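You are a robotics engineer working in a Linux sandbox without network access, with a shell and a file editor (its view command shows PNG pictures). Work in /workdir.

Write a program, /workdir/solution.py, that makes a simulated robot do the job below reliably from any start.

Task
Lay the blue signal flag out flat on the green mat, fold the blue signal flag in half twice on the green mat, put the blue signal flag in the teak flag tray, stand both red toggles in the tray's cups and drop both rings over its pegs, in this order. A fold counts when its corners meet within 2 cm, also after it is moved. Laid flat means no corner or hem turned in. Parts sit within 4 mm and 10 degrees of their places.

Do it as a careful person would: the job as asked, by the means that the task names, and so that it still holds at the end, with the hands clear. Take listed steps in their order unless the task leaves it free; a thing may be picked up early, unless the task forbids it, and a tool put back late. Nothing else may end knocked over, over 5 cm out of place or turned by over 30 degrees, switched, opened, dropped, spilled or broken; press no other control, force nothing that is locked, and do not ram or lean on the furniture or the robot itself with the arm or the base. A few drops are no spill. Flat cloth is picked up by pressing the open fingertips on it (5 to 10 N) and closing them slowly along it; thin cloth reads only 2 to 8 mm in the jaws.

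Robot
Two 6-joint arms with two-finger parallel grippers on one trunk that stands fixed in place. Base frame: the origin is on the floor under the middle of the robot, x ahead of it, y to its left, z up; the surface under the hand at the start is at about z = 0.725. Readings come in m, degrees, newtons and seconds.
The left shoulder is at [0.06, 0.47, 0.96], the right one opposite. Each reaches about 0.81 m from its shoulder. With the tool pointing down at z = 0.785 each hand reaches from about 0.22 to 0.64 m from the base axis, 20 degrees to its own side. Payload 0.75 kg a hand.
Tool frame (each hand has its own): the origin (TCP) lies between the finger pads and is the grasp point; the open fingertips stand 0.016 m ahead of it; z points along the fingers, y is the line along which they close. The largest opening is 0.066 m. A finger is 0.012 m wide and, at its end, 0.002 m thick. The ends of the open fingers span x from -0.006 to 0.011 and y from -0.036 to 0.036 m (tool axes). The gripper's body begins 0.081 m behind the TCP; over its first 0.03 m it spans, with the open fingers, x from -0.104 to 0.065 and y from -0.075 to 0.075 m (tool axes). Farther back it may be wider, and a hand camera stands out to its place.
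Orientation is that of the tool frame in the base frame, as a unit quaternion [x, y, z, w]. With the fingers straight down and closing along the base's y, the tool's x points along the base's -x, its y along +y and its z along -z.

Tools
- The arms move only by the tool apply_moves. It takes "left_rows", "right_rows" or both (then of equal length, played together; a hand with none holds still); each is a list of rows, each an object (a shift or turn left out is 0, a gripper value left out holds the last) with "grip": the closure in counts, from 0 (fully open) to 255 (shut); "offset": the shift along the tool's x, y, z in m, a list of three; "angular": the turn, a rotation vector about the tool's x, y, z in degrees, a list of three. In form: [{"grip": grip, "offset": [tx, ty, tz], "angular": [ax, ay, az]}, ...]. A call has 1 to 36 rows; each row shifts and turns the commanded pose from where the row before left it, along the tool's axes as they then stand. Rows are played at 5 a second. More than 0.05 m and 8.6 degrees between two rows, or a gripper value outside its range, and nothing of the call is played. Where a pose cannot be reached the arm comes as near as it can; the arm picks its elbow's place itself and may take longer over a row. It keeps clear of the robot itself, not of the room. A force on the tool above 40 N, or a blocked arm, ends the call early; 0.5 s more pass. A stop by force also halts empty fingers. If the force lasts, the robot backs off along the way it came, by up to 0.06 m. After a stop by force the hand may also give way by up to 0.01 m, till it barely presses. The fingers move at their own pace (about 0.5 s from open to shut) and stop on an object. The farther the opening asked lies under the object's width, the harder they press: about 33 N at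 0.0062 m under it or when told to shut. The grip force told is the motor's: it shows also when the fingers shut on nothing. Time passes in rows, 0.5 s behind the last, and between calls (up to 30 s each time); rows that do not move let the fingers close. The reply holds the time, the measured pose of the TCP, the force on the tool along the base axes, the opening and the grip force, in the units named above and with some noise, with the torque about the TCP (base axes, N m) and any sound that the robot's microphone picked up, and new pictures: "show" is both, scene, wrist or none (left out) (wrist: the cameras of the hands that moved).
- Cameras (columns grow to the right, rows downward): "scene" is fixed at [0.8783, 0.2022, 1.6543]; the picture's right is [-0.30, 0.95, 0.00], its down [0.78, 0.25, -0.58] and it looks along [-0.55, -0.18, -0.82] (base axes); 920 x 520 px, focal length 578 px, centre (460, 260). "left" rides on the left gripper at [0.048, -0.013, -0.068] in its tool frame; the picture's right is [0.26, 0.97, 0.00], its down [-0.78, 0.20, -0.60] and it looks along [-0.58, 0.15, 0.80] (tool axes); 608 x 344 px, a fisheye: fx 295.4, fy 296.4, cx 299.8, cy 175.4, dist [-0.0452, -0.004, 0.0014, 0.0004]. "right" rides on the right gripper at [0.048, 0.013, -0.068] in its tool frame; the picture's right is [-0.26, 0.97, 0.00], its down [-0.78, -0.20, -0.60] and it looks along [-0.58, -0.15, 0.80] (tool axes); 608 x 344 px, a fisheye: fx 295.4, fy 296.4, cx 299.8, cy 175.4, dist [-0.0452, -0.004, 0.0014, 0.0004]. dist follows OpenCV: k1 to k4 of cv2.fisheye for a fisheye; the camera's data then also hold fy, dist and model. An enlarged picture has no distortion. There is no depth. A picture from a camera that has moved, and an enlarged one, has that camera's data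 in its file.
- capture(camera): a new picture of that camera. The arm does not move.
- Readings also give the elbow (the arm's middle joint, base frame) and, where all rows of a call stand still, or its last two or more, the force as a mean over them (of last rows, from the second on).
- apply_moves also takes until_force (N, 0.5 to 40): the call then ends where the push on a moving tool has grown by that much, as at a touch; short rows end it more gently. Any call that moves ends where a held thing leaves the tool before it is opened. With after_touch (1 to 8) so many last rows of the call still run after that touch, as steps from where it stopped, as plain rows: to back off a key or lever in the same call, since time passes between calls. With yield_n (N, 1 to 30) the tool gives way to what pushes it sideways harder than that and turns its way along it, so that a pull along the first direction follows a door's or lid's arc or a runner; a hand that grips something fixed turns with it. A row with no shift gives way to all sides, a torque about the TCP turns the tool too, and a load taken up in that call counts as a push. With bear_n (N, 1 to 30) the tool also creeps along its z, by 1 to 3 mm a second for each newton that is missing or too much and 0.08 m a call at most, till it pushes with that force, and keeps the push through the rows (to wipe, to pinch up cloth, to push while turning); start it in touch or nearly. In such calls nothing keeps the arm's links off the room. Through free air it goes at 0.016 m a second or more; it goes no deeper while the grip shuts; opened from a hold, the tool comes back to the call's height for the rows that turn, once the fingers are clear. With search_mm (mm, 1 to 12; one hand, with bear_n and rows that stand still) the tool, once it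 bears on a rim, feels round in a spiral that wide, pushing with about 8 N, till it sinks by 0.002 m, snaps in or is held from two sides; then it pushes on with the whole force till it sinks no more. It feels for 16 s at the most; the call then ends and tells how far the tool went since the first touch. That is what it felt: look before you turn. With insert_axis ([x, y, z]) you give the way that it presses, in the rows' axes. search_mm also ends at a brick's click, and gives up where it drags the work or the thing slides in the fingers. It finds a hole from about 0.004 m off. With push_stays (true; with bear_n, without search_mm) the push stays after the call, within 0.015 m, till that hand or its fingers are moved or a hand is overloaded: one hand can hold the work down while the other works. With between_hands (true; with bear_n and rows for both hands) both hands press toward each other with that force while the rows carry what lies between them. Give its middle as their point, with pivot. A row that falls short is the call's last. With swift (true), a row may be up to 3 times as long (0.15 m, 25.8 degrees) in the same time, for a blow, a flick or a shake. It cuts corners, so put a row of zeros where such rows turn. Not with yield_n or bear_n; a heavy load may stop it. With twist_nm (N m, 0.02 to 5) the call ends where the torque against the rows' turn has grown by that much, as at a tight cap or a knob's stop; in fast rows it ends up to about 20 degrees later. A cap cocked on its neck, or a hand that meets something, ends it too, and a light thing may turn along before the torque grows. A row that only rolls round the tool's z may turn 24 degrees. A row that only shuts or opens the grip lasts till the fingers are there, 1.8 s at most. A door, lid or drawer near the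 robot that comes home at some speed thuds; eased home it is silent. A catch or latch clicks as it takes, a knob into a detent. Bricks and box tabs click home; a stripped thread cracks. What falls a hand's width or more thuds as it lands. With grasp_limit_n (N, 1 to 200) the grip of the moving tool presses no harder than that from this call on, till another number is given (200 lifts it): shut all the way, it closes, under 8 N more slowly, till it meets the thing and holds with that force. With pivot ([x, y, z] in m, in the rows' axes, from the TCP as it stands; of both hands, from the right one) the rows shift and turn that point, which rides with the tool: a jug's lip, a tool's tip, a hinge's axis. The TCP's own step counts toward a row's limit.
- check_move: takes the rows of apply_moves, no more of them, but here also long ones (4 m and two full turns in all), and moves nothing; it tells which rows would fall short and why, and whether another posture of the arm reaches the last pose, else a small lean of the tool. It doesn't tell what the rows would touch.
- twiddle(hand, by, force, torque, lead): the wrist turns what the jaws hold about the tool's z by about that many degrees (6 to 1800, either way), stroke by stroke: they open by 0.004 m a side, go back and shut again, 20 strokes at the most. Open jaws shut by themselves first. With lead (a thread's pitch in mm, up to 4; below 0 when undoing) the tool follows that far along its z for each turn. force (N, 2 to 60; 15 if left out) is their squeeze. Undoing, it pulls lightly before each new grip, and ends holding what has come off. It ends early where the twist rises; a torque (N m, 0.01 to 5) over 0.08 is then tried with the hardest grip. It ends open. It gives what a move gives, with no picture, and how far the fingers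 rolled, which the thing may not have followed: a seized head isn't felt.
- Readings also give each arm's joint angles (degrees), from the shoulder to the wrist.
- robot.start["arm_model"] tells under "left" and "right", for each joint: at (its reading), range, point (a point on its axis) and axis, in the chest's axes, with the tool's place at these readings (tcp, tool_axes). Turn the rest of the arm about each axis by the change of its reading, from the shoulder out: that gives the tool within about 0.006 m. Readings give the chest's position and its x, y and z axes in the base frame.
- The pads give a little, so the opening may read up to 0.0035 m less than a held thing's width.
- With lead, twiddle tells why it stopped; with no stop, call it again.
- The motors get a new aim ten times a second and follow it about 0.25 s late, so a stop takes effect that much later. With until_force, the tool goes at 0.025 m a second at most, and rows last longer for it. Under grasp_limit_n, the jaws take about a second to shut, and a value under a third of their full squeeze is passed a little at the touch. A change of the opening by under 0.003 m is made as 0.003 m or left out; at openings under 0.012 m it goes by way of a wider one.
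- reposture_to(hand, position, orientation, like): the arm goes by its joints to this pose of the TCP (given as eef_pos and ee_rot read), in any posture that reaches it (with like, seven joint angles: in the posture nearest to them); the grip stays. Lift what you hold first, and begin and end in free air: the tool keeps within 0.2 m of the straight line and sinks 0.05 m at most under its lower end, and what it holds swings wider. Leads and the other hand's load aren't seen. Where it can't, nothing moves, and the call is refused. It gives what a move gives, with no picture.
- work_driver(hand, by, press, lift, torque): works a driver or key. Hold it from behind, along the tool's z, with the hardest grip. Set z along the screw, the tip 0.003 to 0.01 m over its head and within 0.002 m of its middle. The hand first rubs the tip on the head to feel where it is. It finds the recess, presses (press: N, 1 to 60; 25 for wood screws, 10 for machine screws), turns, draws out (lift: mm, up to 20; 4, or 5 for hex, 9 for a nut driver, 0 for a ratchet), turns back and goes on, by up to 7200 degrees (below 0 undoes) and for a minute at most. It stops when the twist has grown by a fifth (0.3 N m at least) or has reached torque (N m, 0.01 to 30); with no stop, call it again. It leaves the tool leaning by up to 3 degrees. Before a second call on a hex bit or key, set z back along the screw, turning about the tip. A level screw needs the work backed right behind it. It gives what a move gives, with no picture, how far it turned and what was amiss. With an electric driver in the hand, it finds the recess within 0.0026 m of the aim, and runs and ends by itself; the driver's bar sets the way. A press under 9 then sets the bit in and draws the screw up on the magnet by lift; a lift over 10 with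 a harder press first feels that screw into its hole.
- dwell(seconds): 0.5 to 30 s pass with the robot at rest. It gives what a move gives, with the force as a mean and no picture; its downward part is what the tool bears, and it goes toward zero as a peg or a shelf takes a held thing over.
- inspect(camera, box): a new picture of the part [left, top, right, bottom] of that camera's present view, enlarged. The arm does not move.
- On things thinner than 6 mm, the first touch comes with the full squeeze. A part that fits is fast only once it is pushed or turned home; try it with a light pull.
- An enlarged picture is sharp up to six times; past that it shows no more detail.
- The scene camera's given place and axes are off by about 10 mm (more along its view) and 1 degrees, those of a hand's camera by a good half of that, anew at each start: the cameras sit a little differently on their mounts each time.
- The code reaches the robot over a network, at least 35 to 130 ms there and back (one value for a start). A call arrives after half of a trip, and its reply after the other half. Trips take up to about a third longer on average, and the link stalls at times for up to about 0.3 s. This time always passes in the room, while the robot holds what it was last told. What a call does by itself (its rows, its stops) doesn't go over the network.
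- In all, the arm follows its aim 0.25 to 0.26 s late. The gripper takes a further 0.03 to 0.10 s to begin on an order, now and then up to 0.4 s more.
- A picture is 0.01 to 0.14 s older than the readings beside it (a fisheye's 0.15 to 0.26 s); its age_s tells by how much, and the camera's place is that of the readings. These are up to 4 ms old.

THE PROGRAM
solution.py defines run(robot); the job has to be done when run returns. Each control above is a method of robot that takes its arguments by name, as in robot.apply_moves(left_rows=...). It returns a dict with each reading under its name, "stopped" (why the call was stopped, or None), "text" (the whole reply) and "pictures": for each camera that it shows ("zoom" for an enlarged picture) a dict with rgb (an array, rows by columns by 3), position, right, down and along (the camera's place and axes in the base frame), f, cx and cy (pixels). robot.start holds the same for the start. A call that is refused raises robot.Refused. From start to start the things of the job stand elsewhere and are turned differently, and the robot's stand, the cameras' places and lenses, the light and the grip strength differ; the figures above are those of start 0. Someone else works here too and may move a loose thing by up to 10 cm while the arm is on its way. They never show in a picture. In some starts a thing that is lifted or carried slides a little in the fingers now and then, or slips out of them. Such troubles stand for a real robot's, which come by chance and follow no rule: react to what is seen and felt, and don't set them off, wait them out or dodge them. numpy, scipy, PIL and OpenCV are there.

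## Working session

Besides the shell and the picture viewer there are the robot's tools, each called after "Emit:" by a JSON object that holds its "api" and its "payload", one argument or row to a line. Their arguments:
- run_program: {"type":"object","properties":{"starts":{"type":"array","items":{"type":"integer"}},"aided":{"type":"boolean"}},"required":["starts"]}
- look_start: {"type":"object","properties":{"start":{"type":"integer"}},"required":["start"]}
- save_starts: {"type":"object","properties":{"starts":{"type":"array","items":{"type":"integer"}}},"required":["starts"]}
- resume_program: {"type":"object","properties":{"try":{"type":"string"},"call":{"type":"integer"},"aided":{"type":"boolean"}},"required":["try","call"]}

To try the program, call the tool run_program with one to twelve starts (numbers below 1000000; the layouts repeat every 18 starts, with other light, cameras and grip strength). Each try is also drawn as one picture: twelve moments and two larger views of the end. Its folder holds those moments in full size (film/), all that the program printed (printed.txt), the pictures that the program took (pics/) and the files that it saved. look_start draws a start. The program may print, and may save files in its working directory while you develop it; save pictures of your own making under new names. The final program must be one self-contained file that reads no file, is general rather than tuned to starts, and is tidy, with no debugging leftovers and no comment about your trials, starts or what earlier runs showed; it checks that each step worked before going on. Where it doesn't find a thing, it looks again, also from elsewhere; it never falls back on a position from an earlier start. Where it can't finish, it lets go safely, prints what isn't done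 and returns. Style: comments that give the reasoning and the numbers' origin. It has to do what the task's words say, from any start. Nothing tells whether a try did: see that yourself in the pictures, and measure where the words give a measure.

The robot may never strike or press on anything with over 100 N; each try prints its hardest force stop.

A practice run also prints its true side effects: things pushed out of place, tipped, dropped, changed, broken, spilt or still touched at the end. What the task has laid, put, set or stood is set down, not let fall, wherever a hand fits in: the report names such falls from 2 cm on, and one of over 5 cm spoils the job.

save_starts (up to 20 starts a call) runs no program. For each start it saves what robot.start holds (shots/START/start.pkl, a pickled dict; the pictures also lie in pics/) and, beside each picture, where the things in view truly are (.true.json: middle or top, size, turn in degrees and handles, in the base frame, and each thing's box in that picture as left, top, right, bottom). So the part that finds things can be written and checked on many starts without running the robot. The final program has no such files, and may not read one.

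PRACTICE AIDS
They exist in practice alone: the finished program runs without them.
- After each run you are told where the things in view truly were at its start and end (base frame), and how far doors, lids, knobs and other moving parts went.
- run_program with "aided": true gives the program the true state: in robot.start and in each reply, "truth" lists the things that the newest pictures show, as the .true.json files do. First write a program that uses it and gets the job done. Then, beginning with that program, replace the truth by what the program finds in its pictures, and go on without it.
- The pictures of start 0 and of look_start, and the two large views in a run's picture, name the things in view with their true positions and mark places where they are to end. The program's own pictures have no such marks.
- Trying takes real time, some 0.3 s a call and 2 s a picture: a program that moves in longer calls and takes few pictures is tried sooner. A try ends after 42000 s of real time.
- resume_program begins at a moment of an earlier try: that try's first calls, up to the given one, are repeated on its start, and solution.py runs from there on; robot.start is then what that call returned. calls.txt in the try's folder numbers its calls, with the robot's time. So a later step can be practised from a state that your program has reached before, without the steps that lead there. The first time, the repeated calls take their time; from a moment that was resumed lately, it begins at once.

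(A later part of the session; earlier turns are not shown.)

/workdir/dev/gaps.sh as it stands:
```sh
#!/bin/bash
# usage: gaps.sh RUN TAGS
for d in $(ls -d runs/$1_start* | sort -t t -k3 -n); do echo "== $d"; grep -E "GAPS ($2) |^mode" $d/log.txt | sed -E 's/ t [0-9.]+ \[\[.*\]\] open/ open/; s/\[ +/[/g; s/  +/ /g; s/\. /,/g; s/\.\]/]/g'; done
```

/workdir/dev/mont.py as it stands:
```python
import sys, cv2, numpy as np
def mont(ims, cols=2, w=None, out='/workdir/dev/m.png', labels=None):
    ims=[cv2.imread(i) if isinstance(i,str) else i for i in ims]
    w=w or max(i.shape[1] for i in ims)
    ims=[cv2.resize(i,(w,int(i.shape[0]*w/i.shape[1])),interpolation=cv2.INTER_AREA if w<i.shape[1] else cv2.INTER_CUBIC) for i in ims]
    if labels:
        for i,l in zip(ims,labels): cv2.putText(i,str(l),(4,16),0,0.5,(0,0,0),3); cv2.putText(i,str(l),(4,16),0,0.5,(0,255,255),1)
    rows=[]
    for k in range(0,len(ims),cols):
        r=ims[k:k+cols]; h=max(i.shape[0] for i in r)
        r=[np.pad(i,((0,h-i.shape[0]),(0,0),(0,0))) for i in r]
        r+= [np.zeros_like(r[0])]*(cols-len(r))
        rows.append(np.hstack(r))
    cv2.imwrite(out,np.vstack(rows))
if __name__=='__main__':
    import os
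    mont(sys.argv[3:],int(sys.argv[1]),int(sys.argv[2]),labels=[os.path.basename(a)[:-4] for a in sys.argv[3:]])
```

View /workdir/start0/pics/000_scene.png

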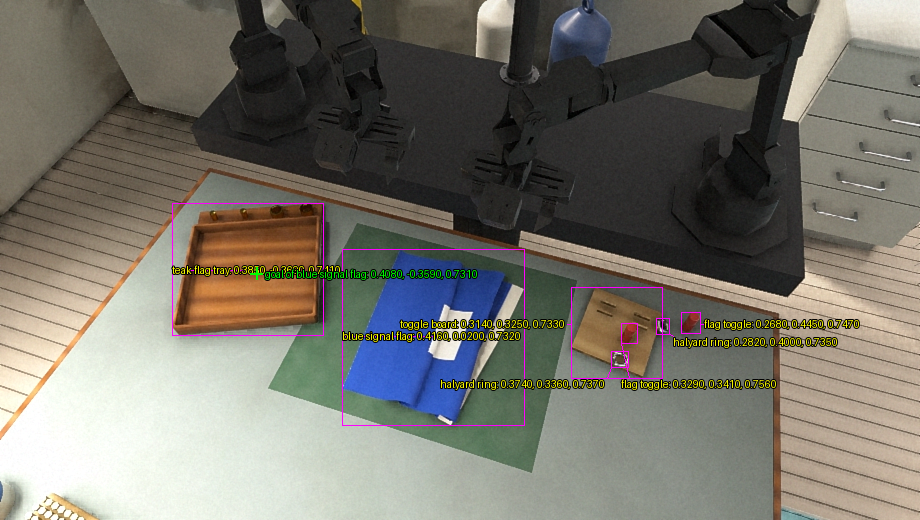

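```bash
cd /workdir; ls runs/009_start0 runs/009_start0/film; cat shots/0/pics/000_scene.true.json; bash dev/gaps.sh 009 "FLAT|FLAT2|FOLD1|FOLD2|TRAY"
```

```text
runs/009_start0:
cal.pkl
calls.txt
film
film.png
log.txt
pics
printed.txt
s01_flat.jpg
s02_fold1.jpg
s03_shut2.jpg
s04_swung.jpg
s05_fold2.jpg
s06_fold2r.jpg
s07_mid.jpg
s08_trayr.jpg
solution.py
views.pkl

runs/009_start0/film:
00_0s.png
01_12s.png
02_23s.png
03_34s.png
04_44s.png
05_56s.png
06_62s.png
07_73s.png
08_80s.png
09_91s.png
10_96s.png
11_105s.png
{"time_s": 0.0, "things": [{"name": "blue signal flag", "centre": [0.416, 0.02, 0.732], "corners": [[0.566, 0.097, 0.725], [0.277, 0.141, 0.725], [0.268, -0.113, 0.736], [0.568, -0.105, 0.725]], "top_z": 0.755, "own_corners": [[0.277, 0.141, 0.725], [0.268, -0.113, 0.736], [0.568, -0.105, 0.725], [0.572, 0.09, 0.727]], "lies_open": 0.63, "box": [342, 249, 524, 425]}, {"name": "green mat", "top": [0.415, 0.005, 0.725], "size": [0.46, 0.38], "yaw": -90.0}, {"name": "teak flag tray inside", "top": [0.408, -0.359, 0.731], "size": [0.238, 0.223], "yaw": -66.0}, {"name": "teak flag tray", "centre": [0.385, -0.369, 0.741], "size": [0.25, 0.285, 0.032], "yaw": -66.0, "tilt": 0, "foot_top_z": [0.725, 0.757], "box": [172, 203, 323, 335]}, {"name": "flag toggle", "centre": [0.268, 0.445, 0.747], "size": [0.018, 0.018, 0.045], "yaw": 27.0, "tilt": 0, "foot_top_z": [0.725, 0.77], "box": [681, 312, 700, 333]}, {"name": "halyard ring", "centre": [0.282, 0.4, 0.735], "size": [0.03, 0.03, 0.007], "yaw": -65.0, "tilt": 32, "foot_top_z": [0.721, 0.749], "box": [656, 318, 669, 334]}, {"name": "flag toggle", "centre": [0.329, 0.341, 0.756], "size": [0.018, 0.018, 0.045], "yaw": -42.0, "tilt": 0, "foot_top_z": [0.734, 0.779], "box": [621, 323, 637, 343]}, {"name": "halyard ring",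 "centre": [0.374, 0.336, 0.737], "size": [0.03, 0.03, 0.007], "yaw": -177.0, "tilt": 0, "foot_top_z": [0.734, 0.741], "box": [611, 351, 628, 367]}, {"name": "toggle board", "centre": [0.314, 0.325, 0.733], "size": [0.13, 0.14, 0.016], "yaw": -98.0, "tilt": 0, "foot_top_z": [0.725, 0.741], "box": [571, 287, 662, 378]}]}== runs/009_start0
 GAPS FLAT open 1.0 top 0.74 | 03 [294,-2,12] 12 [298,0,-11] 01 [0,-374,11] max 478.0
 GAPS FOLD1 open 0.46 top 0.754 | 03 [-2,0,10] 12 [9,4,0] 01 [-3,-376,-5] max 376.0
 GAPS FOLD2 open 0.21 top 0.757 | 03 [-31,-5,0] 12 [-3,13,0] 01 [4,3,0] max 38.0
mode Clow
 GAPS TRAY open 0.19 top 0.759 | 03 [-3,-10,0] 12 [-8,14,-2] 01 [8,-3,2] max 21.0
== runs/009_start18
 GAPS FLAT open 0.92 top 0.743 | 03 [267,-14,17] 12 [290,-12,-12] 01 [-29,-367,12] max 461.0
 GAPS FLAT2 open 0.93 top 0.74 | 03 [263,-15,10] 12 [289,-15,-13] 01 [-31,-368,13] max 462.0
 GAPS FOLD1 open 0.44 top 0.757 | 03 [-5,5,10] 12 [20,10,-1] 01 [8,-379,-1] max 384.0
 GAPS FOLD2 open 0.27 top 0.777 | 03 [-15,4,5] 12 [-51,125,0] 01 [16,-33,-1] max 135.0
mode Cfull
 GAPS TRAY open 0.26 top 0.777 | 03 [-15,4,3] 12 [-51,126,0] 01 [17,-33,-1] max 136.0
== runs/009_start36
 GAPS FLAT open 0.97 top 0.744 | 03 [277,-4,15] 12 [293,-5,-11] 01 [-12,-369,11] max 468.0
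 GAPS FOLD1 open 0.45 top 0.75 | 03 [47,13,11] 12 [25,13,-2] 01 [56,-367,2] max 380.0
 GAPS FOLD2 open 0.22 top 0.761 | 03 [-30,47,-21] 12 [-2,19,1] 01 [17,21,-3] max 60.0
mode Bedge
 GAPS TRAY open 0.18 top 0.77 | 03 [-24,55,-2] 12 [-11,20,-2] 01 [3,25,0] max 60.0
== runs/009_start54
 GAPS FLAT open 0.95 top 0.745 | 03 [275,-7,15] 12 [285,-4,-10] 01 [-11,-371,10] max 464.0
 GAPS FOLD1 open 0.44 top 0.75 | 03 [-10,5,13] 12 [38,-4,0] 01 [-16,-363,0] max 374.0
 GAPS FOLD2 open 0.22 top 0.754 | 03 [-30,-3,0] 12 [34,29,-8] 01 [-13,-31,8] max 51.0
mode Balong
 GAPS TRAY open 0.16 top 0.763 | 03 [-27,-2,0] 12 [32,24,-8] 01 [-1,-35,8] max 59.0
== runs/009_start72
 GAPS FLAT open 1.0 top 0.737 | 03 [300,-2,12] 12 [299,-2,-11] 01 [3,-373,11] max 481.0
 GAPS FOLD1 open 0.45 top 0.753 | 03 [1,-19,25] 12 [8,-1,0] 01 [0,-377,0] max 378.0
 GAPS FOLD2 open 0.44 top 0.749 | 03 [1,-16,24] 12 [8,1,0] 01 [4,-361,0] max 361.0
mode Clow
 GAPS TRAY open 0.32 top 0.78 | 03 [-5,-16,40] 12 [17,-4,-1] 01 [-48,-224,-8] max 230.0
== runs/009_start90
 GAPS FLAT open 0.99 top 0.75 | 03 [296,-19,12] 12 [300,-1,-11] 01 [-2,-375,11] max 480.0
 GAPS FLAT2 open 0.96 top 0.742 | 03 [279,-3,10] 12 [288,-4,-12] 01 [-3,-373,12] max 473.0
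 GAPS FOLD1 open 0.47 top 0.753 | 03 [14,-3,8] 12 [20,0,0] 01 [12,-377,-3] max 378.0
 GAPS FOLD2 open 0.21 top 0.76 | 03 [-33,13,1] 12 [0,28,-1] 01 [23,13,1] max 63.0
mode Cfull
 GAPS TRAY open 0.21 top 0.76 | 03 [-33,13,1] 12 [0,28,-1] 01 [23,13,1] max 63.0
== runs/009_start108
 GAPS FLAT open 0.84 top 0.747 | 03 [249,-4,16] 12 [280,-30,-12] 01 [-40,-338,12] max 442.0
 GAPS FLAT2 open 0.84 top 0.744 | 03 [243,-11,8] 12 [278,-32,-12] 01 [-46,-343,12] max 441.0
 GAPS FOLD1 open 0.41 top 0.756 | 03 [21,12,9] 12 [6,7,0] 01 [38,-366,0] max 378.0
 GAPS FOLD2 open 0.41 top 0.742 | 03 [21,11,9] 12 [9,11,0] 01 [42,-364,0] max 376.0
mode Bedge
 GAPS TRAY open 0.41 top 0.742 | 03 [21,11,9] 12 [9,10,0] 01 [40,-364,0] max 376.0
== runs/009_start126
 GAPS FLAT open 1.0 top 0.737 | 03 [300,-3,12] 12 [300,-3,-10] 01 [1,-373,10] max 482.0
 GAPS FOLD1 open 0.44 top 0.75 | 03 [-7,-3,15] 12 [1,4,1] 01 [-6,-377,-1] max 377.0
 GAPS FOLD2 open 0.43 top 0.74 | 03 [-12,0,14] 12 [-2,3,1] 01 [5,-360,-1] max 361.0
mode Balong
 GAPS TRAY open 0.34 top 0.763 | 03 [-14,-4,12] 12 [32,-20,28] 01 [34,-289,6] max 318.0
== runs/009_start144
 GAPS FLAT open 0.88 top 0.746 | 03 [263,-2,16] 12 [277,-21,-17] 01 [-20,-348,17] max 450.0
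 GAPS FLAT2 open 0.88 top 0.746 | 03 [260,-8,11] 12 [276,-23,-17] 01 [-24,-351,17] max 451.0
 GAPS FOLD1 open 0.45 top 0.753 | 03 [0,6,11] 12 [36,12,2] 01 [7,-375,-3] max 381.0
 GAPS FOLD2 open 0.22 top 0.763 | 03 [16,11,9] 12 [1,-83,-4] 01 [-2,42,-7] max 83.0
mode Aedge
 GAPS TRAY open 0.21 top 0.774 | 03 [-5,3,10] 12 [87,3,-14] 01 [-11,6,12] max 88.0
== runs/009_start162
 GAPS FLAT open 0.95 top 0.743 | 03 [276,-6,13] 12 [286,-5,-13] 01 [-9,-368,13] max 465.0
 GAPS FLAT2 open 0.95 top 0.742 | 03 [273,-4,10] 12 [286,-9,-12] 01 [-12,-369,12] max 467.0
 GAPS FOLD1 open 0.49 top 0.755 | 03 [18,-2,8] 12 [23,-1,1] 01 [-18,-377,2] max 378.0
 GAPS FOLD2 open 0.21 top 0.751 | 03 [6,-14,1] 12 [-82,-59,-9] 01 [-2,35,3] max 101.0
mode Aalong
 GAPS TRAY open 0.16 top 0.77 | 03 [15,2,2] 12 [26,7,-2] 01 [-25,0,-1] max 40.0
== runs/009_start180
 GAPS FLAT open 0.92 top 0.744 | 03 [266,-18,16] 12 [286,-17,-11] 01 [-33,-367,11] max 460.0
 GAPS FLAT2 open 0.92 top 0.74 | 03 [263,-15,11] 12 [285,-20,-11] 01 [-36,-366,11] max 461.0
 GAPS FOLD1 open 0.46 top 0.753 | 03 [2,9,13] 12 [26,7,-1] 01 [8,-370,0] max 379.0
 GAPS FOLD2 open 0.21 top 0.768 | 03 [15,8,10] 12 [-70,-45,-3] 01 [8,42,3] max 83.0
mode Aedge
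 GAPS TRAY open 0.22 top 0.752 | 03 [11,5,10] 12 [-68,-52,-3] 01 [6,45,3] max 86.0
== runs/009_start198
 GAPS FLAT open 1.0 top 0.742 | 03 [294,-5,12] 12 [299,-6,-13] 01 [-6,-373,13] max 479.0
 GAPS FOLD1 open 0.5 top 0.748 | 03 [11,2,12] 12 [44,-9,0] 01 [-28,-362,-3] max 373.0
 GAPS FOLD2 open 0.21 top 0.759 | 03 [9,-6,7] 12 [-44,-45,-8] 01 [-4,43,4] max 63.0
mode Aalong
 GAPS TRAY open 0.17 top 0.77 | 03 [11,1,-2] 12 [38,11,6] 01 [-37,-9,2] max 49.0
```

```bash
cd /workdir; python3 dev/mont.py 3 560 runs/009_start0/s0[1-8]*.jpg runs/009_start198/s02*.jpg; cat runs/009_start0/printed.txt | tail -20
```

```text
(no output)
```

View /workdir/dev/m.png

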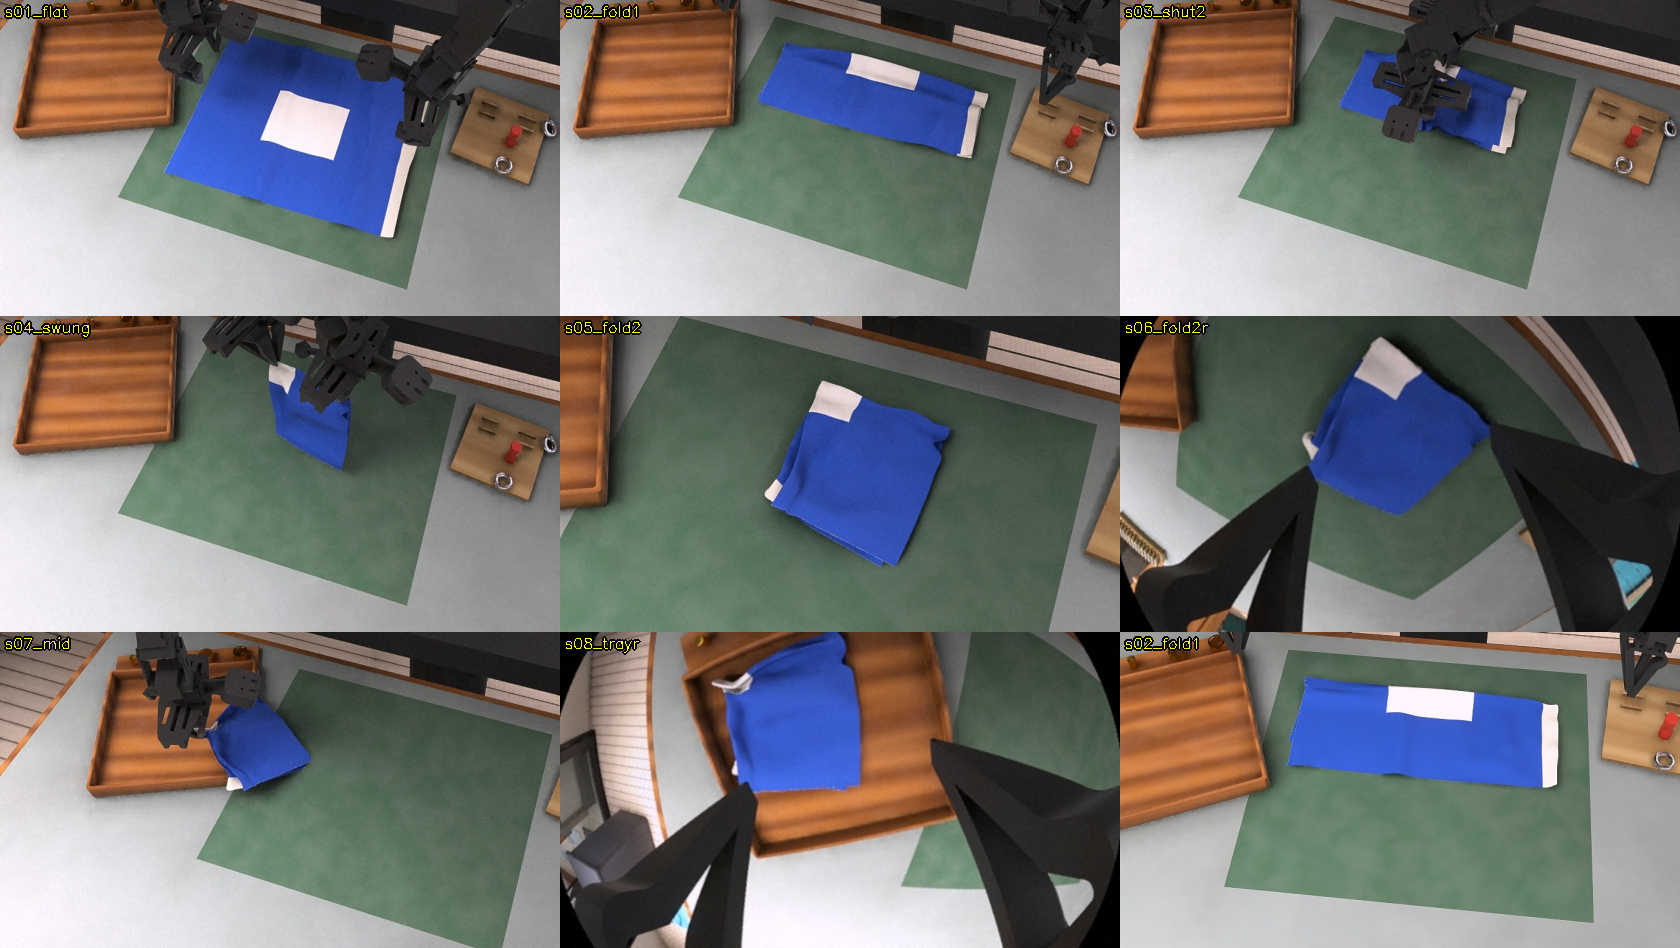

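```bash
cd /workdir; nproc; free -g | head -2; for d in runs/002_start0 runs/003_start0 runs/004_start0 runs/005_start0 runs/006_start0 runs/007_start0 runs/008_start0 runs/009_start0; do echo $d $(stat -c %y $d/solution.py | cut -c12-19) $(stat -c %y $d/film.png | cut -c12-19) $(tail -1 $d/calls.txt | cut -c1-80); done; head -50 runs/009_start0/calls.txt | cut -c1-150; which gcc g++ cc clang; python3 -c "import numba" ; python3 -c "import mujoco"; pip list 2>/dev/null | head -40
```

```text
2
               total        used        free      shared  buff/cache   available
Mem:               3           0           3           0           0           3
runs/002_start0 17:40:26 00:00:00 16 14.2 s dwell
runs/003_start0 17:44:14 00:00:00 36 108.1 s apply_moves
runs/004_start0 17:56:43 00:00:00 9 17.9 s apply_moves
runs/005_start0 18:04:05 00:00:00 40 57.5 s inspect
runs/006_start0 18:19:32 00:00:00 43 67.3 s inspect
runs/007_start0 18:41:18 00:00:00 42 74.4 s capture
runs/008_start0 19:14:52 00:00:00 55 68.0 s inspect
runs/009_start0 20:08:01 00:00:00 58 104.9 s capture
1 1.7 s apply_moves
2 3.9 s apply_moves
3 6.9 s apply_moves
4 10.3 s apply_moves
5 12.3 s apply_moves
6 14.6 s apply_moves
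7 17.3 s apply_moves
8 22.5 s apply_moves
9 23.5 s apply_moves
10 24.7 s apply_moves
11 25.4 s apply_moves
12 26.6 s apply_moves
13 28.8 s apply_moves
14 29.8 s apply_moves
15 29.9 s inspect
16 30.7 s apply_moves
17 32.0 s apply_moves
18 32.8 s apply_moves
19 34.0 s apply_moves
20 37.2 s apply_moves
21 44.0 s apply_moves
22 45.0 s apply_moves
23 45.8 s apply_moves
24 47.2 s apply_moves
25 47.2 s inspect
26 50.7 s apply_moves
27 52.1 s apply_moves
28 53.4 s apply_moves
29 54.5 s apply_moves
30 55.3 s apply_moves
31 56.5 s apply_moves
32 57.7 s apply_moves
33 58.9 s apply_moves
34 62.0 s apply_moves
35 62.1 s inspect
36 67.6 s apply_moves
37 67.6 s inspect
38 73.2 s apply_moves
39 74.2 s apply_moves
40 75.0 s apply_moves
41 76.4 s apply_moves
42 79.7 s apply_moves
43 79.8 s inspect
44 79.9 s capture
45 81.1 s apply_moves
46 82.0 s apply_moves
47 83.3 s apply_moves
48 84.5 s apply_moves
49 85.7 s apply_moves
50 86.9 s apply_moveswhich: no gcc in (/usr/local/sbin:/usr/local/bin:/usr/sbin:/usr/bin:/sbin:/bin)
which: no g++ in (/usr/local/sbin:/usr/local/bin:/usr/sbin:/usr/bin:/sbin:/bin)
which: no cc in (/usr/local/sbin:/usr/local/bin:/usr/sbin:/usr/bin:/sbin:/bin)
which: no clang in (/usr/local/sbin:/usr/local/bin:/usr/sbin:/usr/bin:/sbin:/bin)
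Traceback (most recent call last):
  File "<string>", line 1, in <module>
    import numba
ModuleNotFoundError: No module named 'numba'
```

```bash
cd /workdir; cut -c1-220 runs/009_start0/log.txt | grep -v settle | head -70
```

```text
V 0 mat [0.4204 0.0061 0.0067] [0.0054 0.0011]
down     l t24.7 tip [0.4045 0.1067 0.7312] err [ 0.9 -2.3 -0.3] F [-1.6  0.7  0.7] w 0.0659 0.0 
down     r t24.7 tip [ 0.3986 -0.0856  0.7321] err [0.8 2.9 0.6] F [0.5 1.1 2. ] w 0.0659 0.0 
touch    l t25.4 tip [0.4046 0.108  0.726 ] err [ 1.1 -1.  -0.5] F [-0.7  0.4  2.3] w 0.0659 0.1 
touch    r t25.4 tip [ 0.3972 -0.0881  0.7272] err [-0.6  0.4  0.7] F [1.  1.2 1.8] w 0.0659 0.0 
   felt [np.float64(8.4), np.float64(9.7)] [7, 7]
bear     l t26.6 tip [0.4052 0.1078 0.7256] err [ 1.7 -1.2 -0.9] F [-1.8 -0.1 10.4] w 0.0659 0.0 
bear     r t26.6 tip [ 0.3969 -0.0894  0.7261] err [-0.9 -0.9 -0.4] F [ 2.4  2.8 11.7] w 0.0659 0.0 
drag     l t28.8 tip [0.3788 0.179  0.7257] err [-1.2 -1.2  0.7] F [ 4.3 -5.5  7.5] w 0.0659 0.1 
drag     r t28.8 tip [ 0.3777 -0.1622  0.7259] err [-2.3 -0.5  0.9] F [4.3 5.1 4.5] w 0.0659 0.1 
   GAPS drag t 28.8 [[0.248, 0.194, 0.725], [0.248, -0.183, 0.735], [0.547, -0.182, 0.725], [0.546, 0.188, 0.739]] open 1.0 top 0.739 | 03 [298.  -6.  14.] 12 [299.   1. -10.] 01 [   0. -377.   10.] max 480.0
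   GAPS FLAT t 29.8 [[0.247, 0.199, 0.725], [0.247, -0.175, 0.736], [0.545, -0.175, 0.725], [0.541, 0.197, 0.737]] open 1.0 top 0.74 | 03 [294.  -2.  12.] 12 [298.   0. -11.] 01 [   0. -374.   11.] max 478.0
down     l t32.0 tip [0.4015 0.1822 0.7314] err [ 0.1  1.1 -0.1] F [ 1.5 -1.3  1.4] w 0.0659 0.0 
down     r t32.0 tip [ 0.4041 -0.1565  0.731 ] err [ 0.8 -0.6 -0.5] F [1.2 1.3 2.4] w 0.0659 0.1 
touch    l t32.8 tip [0.4016 0.1825 0.7267] err [0.1 1.3 0.2] F [-4.2  3.1  2.4] w 0.0659 0.1 
touch    r t32.8 tip [ 0.4039 -0.158   0.7263] err [ 0.6 -2.2 -0.2] F [-4.  -2.8  2.7] w 0.0659 0.0 
   felt [np.float64(7.2), np.float64(8.8)] [6, 6]
bear     l t34.0 tip [0.4022 0.1823 0.7258] err [ 0.7  1.1 -0.7] F [0.4 0.5 9.2] w 0.0659 0.0 
bear     r t34.0 tip [ 0.405  -0.1575  0.7262] err [ 1.7 -1.7 -0.3] F [-1.7 -0.6 10.8] w 0.0659 0.0 
shut     l t37.2 tip [0.4025 0.1821 0.7257] err [0. 0. 0.] F [-1.3  0.8 10.4] w 0.0015 32.9 
shut     r t37.2 tip [ 0.4051 -0.1571  0.726 ] err [0. 0. 0.] F [-2.5 -0.8 12.3] w 0.0017 32.7 
   GAPS shut t 37.2 [[0.281, 0.198, 0.725], [0.289, -0.179, 0.735], [0.51, -0.176, 0.725], [0.498, 0.198, 0.739]] open 0.76 top 0.752 | 03 [217.   0.  14.] 12 [221.   3. -10.] 01 [   8. -377.   10.] max 439.0
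   reach f1 l 0.424(12,41,-62) 0.443(9,58,-58) 0.457(-1,46,-55) 0.424(-2,37,-52) 0.283(-106,29,77)
   reach f1 r 0.442(11,43,-60) 0.460(9,59,-56) 0.464(-1,47,-54) 0.432(-3,38,-50) 0.294(-102,28,74)
   GAPS laid t 44.0 [[0.405, 0.192, 0.728], [0.401, -0.185, 0.725], [0.411, -0.182, 0.725], [0.404, 0.191, 0.737]] open 0.41 top 0.765 | 03 [-1. -1.  9.] 12 [10.  3.  0.] 01 [  -4. -377.   -3.] max 377.0
   GAPS FOLD1 t 45.8 [[0.403, 0.193, 0.73], [0.4, -0.183, 0.725], [0.409, -0.179, 0.725], [0.401, 0.193, 0.74]] open 0.46 top 0.754 | 03 [-2.  0. 10.] 12 [9. 4. 0.] 01 [  -3. -376.   -5.] max 376.0
   reach pinch2 l 0.569(0,68,55)
   reach pinch2 r 0.494(-38,48,100)
down     l t54.5 tip [0.3909 0.0066 0.7385] err [ 0.8 -0.7  1.5] F [ 1.5 -2.1  1.9] w 0.0659 0.0 
down     r t54.5 tip [0.2843 0.0093 0.7431] err [-1.9  2.7  2.1] F [1.  2.4 1.1] w 0.0657 0.0 
touch    l t56.5 tip [0.3913 0.0059 0.7267] err [ 1.2 -1.3  1.7] F [-6.7  6.9  1.2] w 0.0659 0.1 
touch    r t56.5 tip [0.2859 0.0081 0.7317] err [-0.3  1.6  2.7] F [-1.3 -6.2  2. ] w 0.0657 0.0 
   felt [np.float64(10.3), np.float64(15.7)] [10, 10]
   felt [np.float64(10.5), np.float64(11.3)] [np.float64(9.8), np.float64(7.2)]
bear     l t58.9 tip [0.3918 0.006  0.7245] err [ 1.6 -1.3 -0.5] F [-2.6  2.  12.5] w 0.0659 0.1 
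bear     r t58.9 tip [0.2854 0.0084 0.7297] err [-0.7  1.8  0.7] F [ 1.8 -4.6 13.3] w 0.0659 0.3 
shut     l t62.0 tip [0.3923 0.0065 0.7244] err [0. 0. 0.] F [ 0.3 -0.8 15.5] w 0.0021 32.9 
shut     r t62.0 tip [0.2848 0.0088 0.7296] err [0. 0. 0.] F [ 0.4 -4.4 10.5] w 0.0021 32.7 
   GAPS shut2 t 62.0 [[0.408, 0.151, 0.73], [0.4, -0.143, 0.725], [0.407, -0.14, 0.725], [0.396, 0.158, 0.737]] open 0.37 top 0.745 | 03 [-12.   7.   7.] 12 [7. 3. 0.] 01 [  -8. -294.   -5.] max 301.0
   reach f2 l 0.569(0,72,55) 0.575(0,87,55) 0.576(1,89,71) 0.572(2,88,87) 0.565(3,85,103) 0.558(3,82,121) 0.571(-9,65,125) 0.539(-11,55,129) 0.402(-37,26,173)
   reach f2 r 0.492(-35,51,97) 0.520(-29,69,86) 0.487(-26,56,64) 0.468(-16,46,35) 0.471(0,44,-1) 0.497(13,51,-33) 0.474(-10,36,-28) 0.452(-15,30,-20) 0.393(-76,19,63)
swung    l t67.6 tip [0.4211 0.0694 0.9056] err [-2.3 -0.8 -6.4] F [ 6.3 -7.   0.2] w 0.0021 33.7 
swung    r t67.6 tip [ 0.3935 -0.0302  0.9107] err [-3.1  0.  -1.3] F [-4.4 -4.7 -1.2] w 0.0021 33.1 
   GAPS swung t 67.6 [[0.41, 0.081, 0.758], [0.428, 0.084, 0.759], [0.448, 0.09, 0.765], [0.393, 0.082, 0.762]] open 0.08 top 0.926 | 03 [-17.   1.   4.] 12 [20.  6.  6.] 01 [18.  3.  1.] max 56.0
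laid2    l t73.2 tip [0.3042 0.0736 0.7423] err [ 5.7 -1.6  7.3] F [ 1.  -1.2  1.2] w 0.0021 32.5 
laid2    r t73.2 tip [ 0.2985 -0.0303  0.7514] err [26.9 -5.1 16.4] F [11.  -1.2  7.6] w 0.0021 32.9 
   GAPS laid2 t 73.2 [[0.441, 0.069, 0.725], [0.445, 0.072, 0.725], [0.443, 0.085, 0.725], [0.411, 0.064, 0.725]] open 0.2 top 0.763 | 03 [-30.  -5.   0.] 12 [-2. 13.  0.] 01 [4. 3. 0.] max 38.0
   GAPS FOLD2 t 75.0 [[0.442, 0.069, 0.725], [0.446, 0.072, 0.725], [0.443, 0.085, 0.725], [0.411, 0.064, 0.725]] open 0.21 top 0.757 | 03 [-31.  -5.   0.] 12 [-3. 13.  0.] 01 [4. 3. 0.] max 38.0
   GAPS rest t 79.7 [[0.442, 0.069, 0.725], [0.445, 0.072, 0.725], [0.441, 0.085, 0.725], [0.411, 0.064, 0.725]] open 0.21 top 0.754 | 03 [-31.  -5.   0.] 12 [-4. 13.  0.] 01 [3. 3. 0.] max 37.0
quarter [[0.2824866771697998, -0.0477742925286293], [0.44994598627090454, -0.052798062562942505], [0.4544260501861572, 0.0965375304222107], [0.2869667410850525, 0.1015613004565239]]
{'name': 'teak flag tray inside', 'top': [0.408, -0.359, 0.731], 'size': [0.238, 0.223], 'yaw': -66.0}
mode Clow
down     r t83.3 tip [ 0.3028 -0.0302  0.7382] err [ 0.7 -1.  -1.8] F [1.3 2.1 2.3] w 0.0655 0.0 
touch    r t84.5 tip [ 0.3015 -0.0292  0.7245] err [-0.6  0.1 -0.5] F [-2.3 -4.5  1.8] w 0.0655 0.1 
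   felt [np.float64(7.7)] [4]
   felt [np.float64(4.1)] [np.float64(2.4)]
bear     r t86.9 tip [ 0.3022 -0.0283  0.7242] err [ 0.1  0.9 -0.8] F [-3.1 -5.2  6.1] w 0.0655 0.0 
shut     r t91.0 tip [ 0.3047 -0.0298  0.7242] err [0. 0. 0.] F [-1.4 -5.5  8.3] w 0.0023 26.4 
   GAPS shut3 t 91.0 [[0.438, 0.059, 0.725], [0.441, 0.063, 0.725], [0.438, 0.076, 0.726], [0.407, 0.058, 0.725]] open 0.19 top 0.753 | 03 [-31.  -1.   0.] 12 [-3. 13.  1.] 01 [3. 4. 0.] max 36.0
   reach carry r 0.503(0,56,18) 0.447(-0,52,-88) 0.436(-0,51,-82)
   GAPS mid t 96.4 [[0.404, -0.136, 0.725], [0.411, -0.133, 0.725], [0.396, -0.129, 0.725], [0.396, -0.17, 0.725]] open 0.17 top 0.807 | 03 [ -8. -34.   0.] 12 [-15.   4.   0.] 01 [7. 3. 0.] max 41.0
   reach carry r 0.385(-0,43,-49) 0.313(-0,29,-65)
   GAPS in t 100.1 [[0.456, -0.327, 0.731], [0.464, -0.329, 0.733], [0.458, -0.316, 0.731], [0.452, -0.336, 0.731]] open 0.18 top 0.764 | 03 [-4. -9.  0.] 12 [-6. 13. -2.] 01 [ 8. -2.  2.] max 21.0
   GAPS TRAY t 104.8 [[0.455, -0.326, 0.731], [0.463, -0.329, 0.733], [0.455, -0.315, 0.731], [0.452, -0.336, 0.731]] open 0.19 top 0.759 | 03 [ -3. -10.   0.] 12 [-8. 14. -2.] 01 [ 8. -3.  2.] max 21.0
```

```bash
cd /workdir; for s in 0 18 36 54 72 90 108 126 144 162 180 198; do echo "== $s"; grep -E "^(bear|drag)|GAPS (drag|FLAT) " runs/009_start$s/log.txt | head -6 | sed -E 's/ +/ /g; s/ w 0.06.*//; s/ \| 03.*//' | cut -c1-170; done
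```

```text
== 0
bear l t26.6 tip [0.4052 0.1078 0.7256] err [ 1.7 -1.2 -0.9] F [-1.8 -0.1 10.4]
bear r t26.6 tip [ 0.3969 -0.0894 0.7261] err [-0.9 -0.9 -0.4] F [ 2.4 2.8 11.7]
drag l t28.8 tip [0.3788 0.179 0.7257] err [-1.2 -1.2 0.7] F [ 4.3 -5.5 7.5]
drag r t28.8 tip [ 0.3777 -0.1622 0.7259] err [-2.3 -0.5 0.9] F [4.3 5.1 4.5]
 GAPS drag t 28.8 [[0.248, 0.194, 0.725], [0.248, -0.183, 0.735], [0.547, -0.182, 0.725], [0.546, 0.188, 0.739]] open 1.0 top 0.739
 GAPS FLAT t 29.8 [[0.247, 0.199, 0.725], [0.247, -0.175, 0.736], [0.545, -0.175, 0.725], [0.541, 0.197, 0.737]] open 1.0 top 0.74
== 18
bear l t28.2 tip [0.4052 0.109 0.7263] err [ 1.7 -0.5 -0.2] F [ 2.6 -1.2 12.1]
bear r t28.2 tip [ 0.3984 -0.0865 0.7264] err [ 0.6 1.6 -0.1] F [-2.9 -2.6 7.7]
drag l t30.4 tip [0.3776 0.1819 0.7266] err [-2.4 0.5 1.6] F [ 4.6 -5. 6.1]
drag r t30.4 tip [ 0.3795 -0.1602 0.7259] err [-0.5 -1.4 0.9] F [4.4 6.5 7. ]
 GAPS drag t 30.4 [[0.248, 0.191, 0.725], [0.247, -0.183, 0.734], [0.545, -0.181, 0.725], [0.543, 0.191, 0.737]] open 1.0 top 0.737
 GAPS FLAT t 31.7 [[0.274, 0.184, 0.725], [0.245, -0.183, 0.737], [0.535, -0.195, 0.725], [0.541, 0.17, 0.742]] open 0.92 top 0.743
== 36
bear l t28.5 tip [0.4028 0.1097 0.7262] err [ 0.2 0.5 -0.3] F [-0.3 1. 10.4]
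bear r t28.5 tip [ 0.398 -0.0874 0.7269] err [1.2 1. 0.5] F [-3.1 -2. 11.4]
drag l t30.8 tip [0.3771 0.1838 0.7263] err [-2.9 2. 1.3] F [ 4.1 -4.3 6.4]
drag r t30.8 tip [ 0.379 -0.1602 0.7266] err [-1. -0.4 1.6] F [5.1 6. 7.7]
 GAPS drag t 30.8 [[0.249, 0.196, 0.725], [0.25, -0.181, 0.736], [0.547, -0.18, 0.725], [0.546, 0.191, 0.738]] open 1.0 top 0.738
 GAPS FLAT t 31.9 [[0.261, 0.186, 0.725], [0.249, -0.183, 0.736], [0.542, -0.188, 0.725], [0.538, 0.182, 0.74]] open 0.97 top 0.744
== 54
bear l t26.6 tip [0.404 0.1091 0.7264] err [ 1.4 -0.5 -0.1] F [-0.5 1.7 11.5]
bear r t26.6 tip [ 0.3975 -0.0897 0.7257] err [ 0.7 -1.7 -0.8] F [1.6 1.3 9.7]
drag l t28.7 tip [0.3797 0.1828 0.7265] err [-0.3 1.4 1.5] F [ 4.1 -6.1 6.8]
drag r t28.7 tip [ 0.3771 -0.164 0.7254] err [-2.9 -2. 0.4] F [4.7 5.1 5.2]
 GAPS drag t 28.7 [[0.251, 0.196, 0.725], [0.248, -0.18, 0.737], [0.544, -0.184, 0.725], [0.546, 0.19, 0.736]] open 1.0 top 0.737
 GAPS FLAT t 29.9 [[0.259, 0.206, 0.725], [0.248, -0.165, 0.735], [0.533, -0.169, 0.725], [0.534, 0.199, 0.74]] open 0.95 top 0.745
== 72
bear l t27.4 tip [0.4033 0.1075 0.727 ] err [ 0.4 -1.7 0.5] F [ 0. -0.2 8.9]
bear r t27.4 tip [ 0.4002 -0.0846 0.7265] err [3. 3.7 0.1] F [-4.9 -3.2 9.2]
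drag l t29.7 tip [0.3773 0.181 0.7266] err [-2.7 1.3 1.6] F [ 4.7 -4.6 6.5]
drag r t29.7 tip [ 0.3797 -0.1525 0.7261] err [-0.3 4.6 1.1] F [4.1 4.8 4.2]
 GAPS drag t 29.7 [[0.247, 0.199, 0.725], [0.247, -0.175, 0.743], [0.546, -0.174, 0.725], [0.545, 0.189, 0.739]] open 1.0 top 0.743
 GAPS FLAT t 30.9 [[0.242, 0.199, 0.725], [0.245, -0.174, 0.736], [0.544, -0.176, 0.725], [0.542, 0.197, 0.737]] open 1.0 top 0.737
== 90
bear l t27.2 tip [0.4055 0.1075 0.7267] err [ 2. -1.5 0.2] F [-2.7 3. 10.2]
bear r t27.2 tip [ 0.3992 -0.087 0.7268] err [1.4 1.6 0.3] F [-0.9 -2.5 11.5]
drag l t29.4 tip [0.3824 0.1794 0.7265] err [ 2.4 -0.5 1.5] F [ 5.4 -6.2 6.5]
drag r t29.4 tip [ 0.3781 -0.1597 0.7264] err [-1.9 -0.3 1.4] F [4.9 5.2 5.7]
 GAPS drag t 29.4 [[0.249, 0.195, 0.725], [0.246, -0.183, 0.733], [0.546, -0.182, 0.725], [0.546, 0.17, 0.74]] open 1.0 top 0.753
 GAPS FLAT t 30.6 [[0.247, 0.199, 0.725], [0.245, -0.176, 0.736], [0.545, -0.177, 0.725], [0.543, 0.18, 0.737]] open 0.99 top 0.75
== 108
bear l t29.6 tip [0.4058 0.1085 0.7257] err [ 2.3 -0.5 -0.7] F [ 0.6 -3. 10.6]
bear r t29.6 tip [ 0.3998 -0.0887 0.7266] err [ 2. -0.2 0.1] F [ 1.7 2.4 11. ]
drag l t31.9 tip [0.3771 0.1802 0.7262] err [-2.9 -0.8 1.2] F [ 5.4 -5.5 4.3]
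drag r t31.9 tip [ 0.3778 -0.1646 0.7262] err [-2.2 -3.5 1.2] F [4.9 5. 8. ]
 GAPS drag t 31.9 [[0.263, 0.189, 0.725], [0.247, -0.18, 0.741], [0.541, -0.181, 0.725], [0.54, 0.189, 0.738]] open 0.95 top 0.741
 GAPS FLAT t 33.2 [[0.288, 0.17, 0.725], [0.248, -0.168, 0.737], [0.528, -0.198, 0.725], [0.537, 0.166, 0.741]] open 0.84 top 0.747
== 126
bear l t28.0 tip [0.4035 0.1072 0.7277] err [ 1.9 -2. 1.2] F [-5.1 4. 10.5]
bear r t28.0 tip [ 0.3976 -0.0861 0.7267] err [1.6 2.2 0.2] F [-3.9 -4.5 10.6]
drag l t30.3 tip [0.3789 0.179 0.7277] err [-1.1 -0.7 2.7] F [ 5.4 -5.1 6. ]
drag r t30.3 tip [ 0.3798 -0.1563 0.7263] err [-0.2 2.2 1.3] F [4.8 5.2 5.6]
 GAPS drag t 30.3 [[0.249, 0.194, 0.725], [0.249, -0.18, 0.736], [0.549, -0.179, 0.725], [0.547, 0.189, 0.74]] open 1.0 top 0.74
 GAPS FLAT t 31.6 [[0.246, 0.195, 0.725], [0.247, -0.178, 0.735], [0.547, -0.181, 0.725], [0.546, 0.192, 0.737]] open 1.0 top 0.737
== 144
bear l t27.9 tip [0.4045 0.1109 0.7259] err [ 1.5 0.8 -0.6] F [-2.2 2.9 10. ]
bear r t27.9 tip [ 0.3979 -0.0903 0.7255] err [ 0.6 -2.8 -0.9] F [-0.5 -0.1 11.1]
drag l t30.1 tip [0.3793 0.1839 0.726 ] err [-0.7 0.6 1. ] F [ 4.5 -6.1 6.4]
drag r t30.1 tip [ 0.3799 -0.1666 0.7255] err [-0.1 -3.9 0.5] F [5.6 6. 6.6]
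 GAPS drag t 30.1 [[0.259, 0.194, 0.725], [0.26, -0.182, 0.735], [0.539, -0.184, 0.725], [0.536, 0.192, 0.737]] open 0.95 top 0.739
 GAPS FLAT t 31.3 [[0.273, 0.171, 0.725], [0.253, -0.177, 0.742], [0.53, -0.198, 0.725], [0.536, 0.169, 0.741]] open 0.88 top 0.746
== 162
bear l t29.1 tip [0.4045 0.108 0.7268] err [ 1.1 -1.5 0.4] F [-1.4 2.4 10.5]
bear r t29.1 tip [ 0.3981 -0.0867 0.7259] err [ 0.5 1.4 -0.6] F [ 0. -0.6 11. ]
drag l t31.5 tip [0.3776 0.1816 0.7267] err [-2.4 1.2 1.7] F [ 4.9 -5.4 8.3]
drag r t31.5 tip [ 0.375 -0.161 0.7255] err [-5. -2.1 0.5] F [4.6 5.3 5.8]
 GAPS drag t 31.5 [[0.25, 0.194, 0.725], [0.244, -0.181, 0.735], [0.542, -0.184, 0.725], [0.547, 0.188, 0.737]] open 1.0 top 0.737
 GAPS FLAT t 32.7 [[0.256, 0.208, 0.725], [0.247, -0.16, 0.738], [0.533, -0.165, 0.725], [0.532, 0.202, 0.738]] open 0.95 top 0.743
== 180
bear l t28.0 tip [0.4056 0.1072 0.7258] err [ 1.9 -2.3 -0.7] F [ 0.8 -1.3 10.3]
bear r t28.0 tip [ 0.3965 -0.0895 0.7265] err [-1.5 -1.4 0. ] F [ 4.4 2.9 11.3]
drag l t30.4 tip [0.3808 0.1803 0.7263] err [0.8 0.7 1.3] F [ 4.2 -6.6 6.3]
drag r t30.4 tip [ 0.3743 -0.1644 0.7261] err [-5.7 -2.6 1.1] F [2.6 5.1 6.6]
 GAPS drag t 30.4 [[0.262, 0.194, 0.725], [0.246, -0.18, 0.734], [0.542, -0.183, 0.725], [0.544, 0.188, 0.737]] open 0.97 top 0.737
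 GAPS FLAT t 31.5 [[0.276, 0.183, 0.725], [0.243, -0.184, 0.736], [0.529, -0.201, 0.725], [0.542, 0.165, 0.741]] open 0.92 top 0.744
== 198
bear l t31.1 tip [0.4032 0.1104 0.7267] err [-0.1 0.4 0.3] F [-3.7 3.6 9.7]
bear r t31.1 tip [ 0.3965 -0.086 0.7265] err [-1. 1.5 -0. ] F [-1.2 -1.5 8.7]
drag l t33.5 tip [0.3789 0.1835 0.7269] err [-1.1 1. 1.9] F [ 4.4 -5.2 6.1]
drag r t33.5 tip [ 0.3774 -0.1572 0.7261] err [-2.6 1.2 1.1] F [4.7 5. 7.1]
 GAPS drag t 33.5 [[0.251, 0.196, 0.725], [0.248, -0.181, 0.734], [0.547, -0.183, 0.725], [0.548, 0.189, 0.74]] open 1.0 top 0.74
 GAPS FLAT t 34.7 [[0.25, 0.192, 0.725], [0.244, -0.181, 0.738], [0.543, -0.187, 0.725], [0.544, 0.187, 0.737]] open 1.0 top 0.742
```

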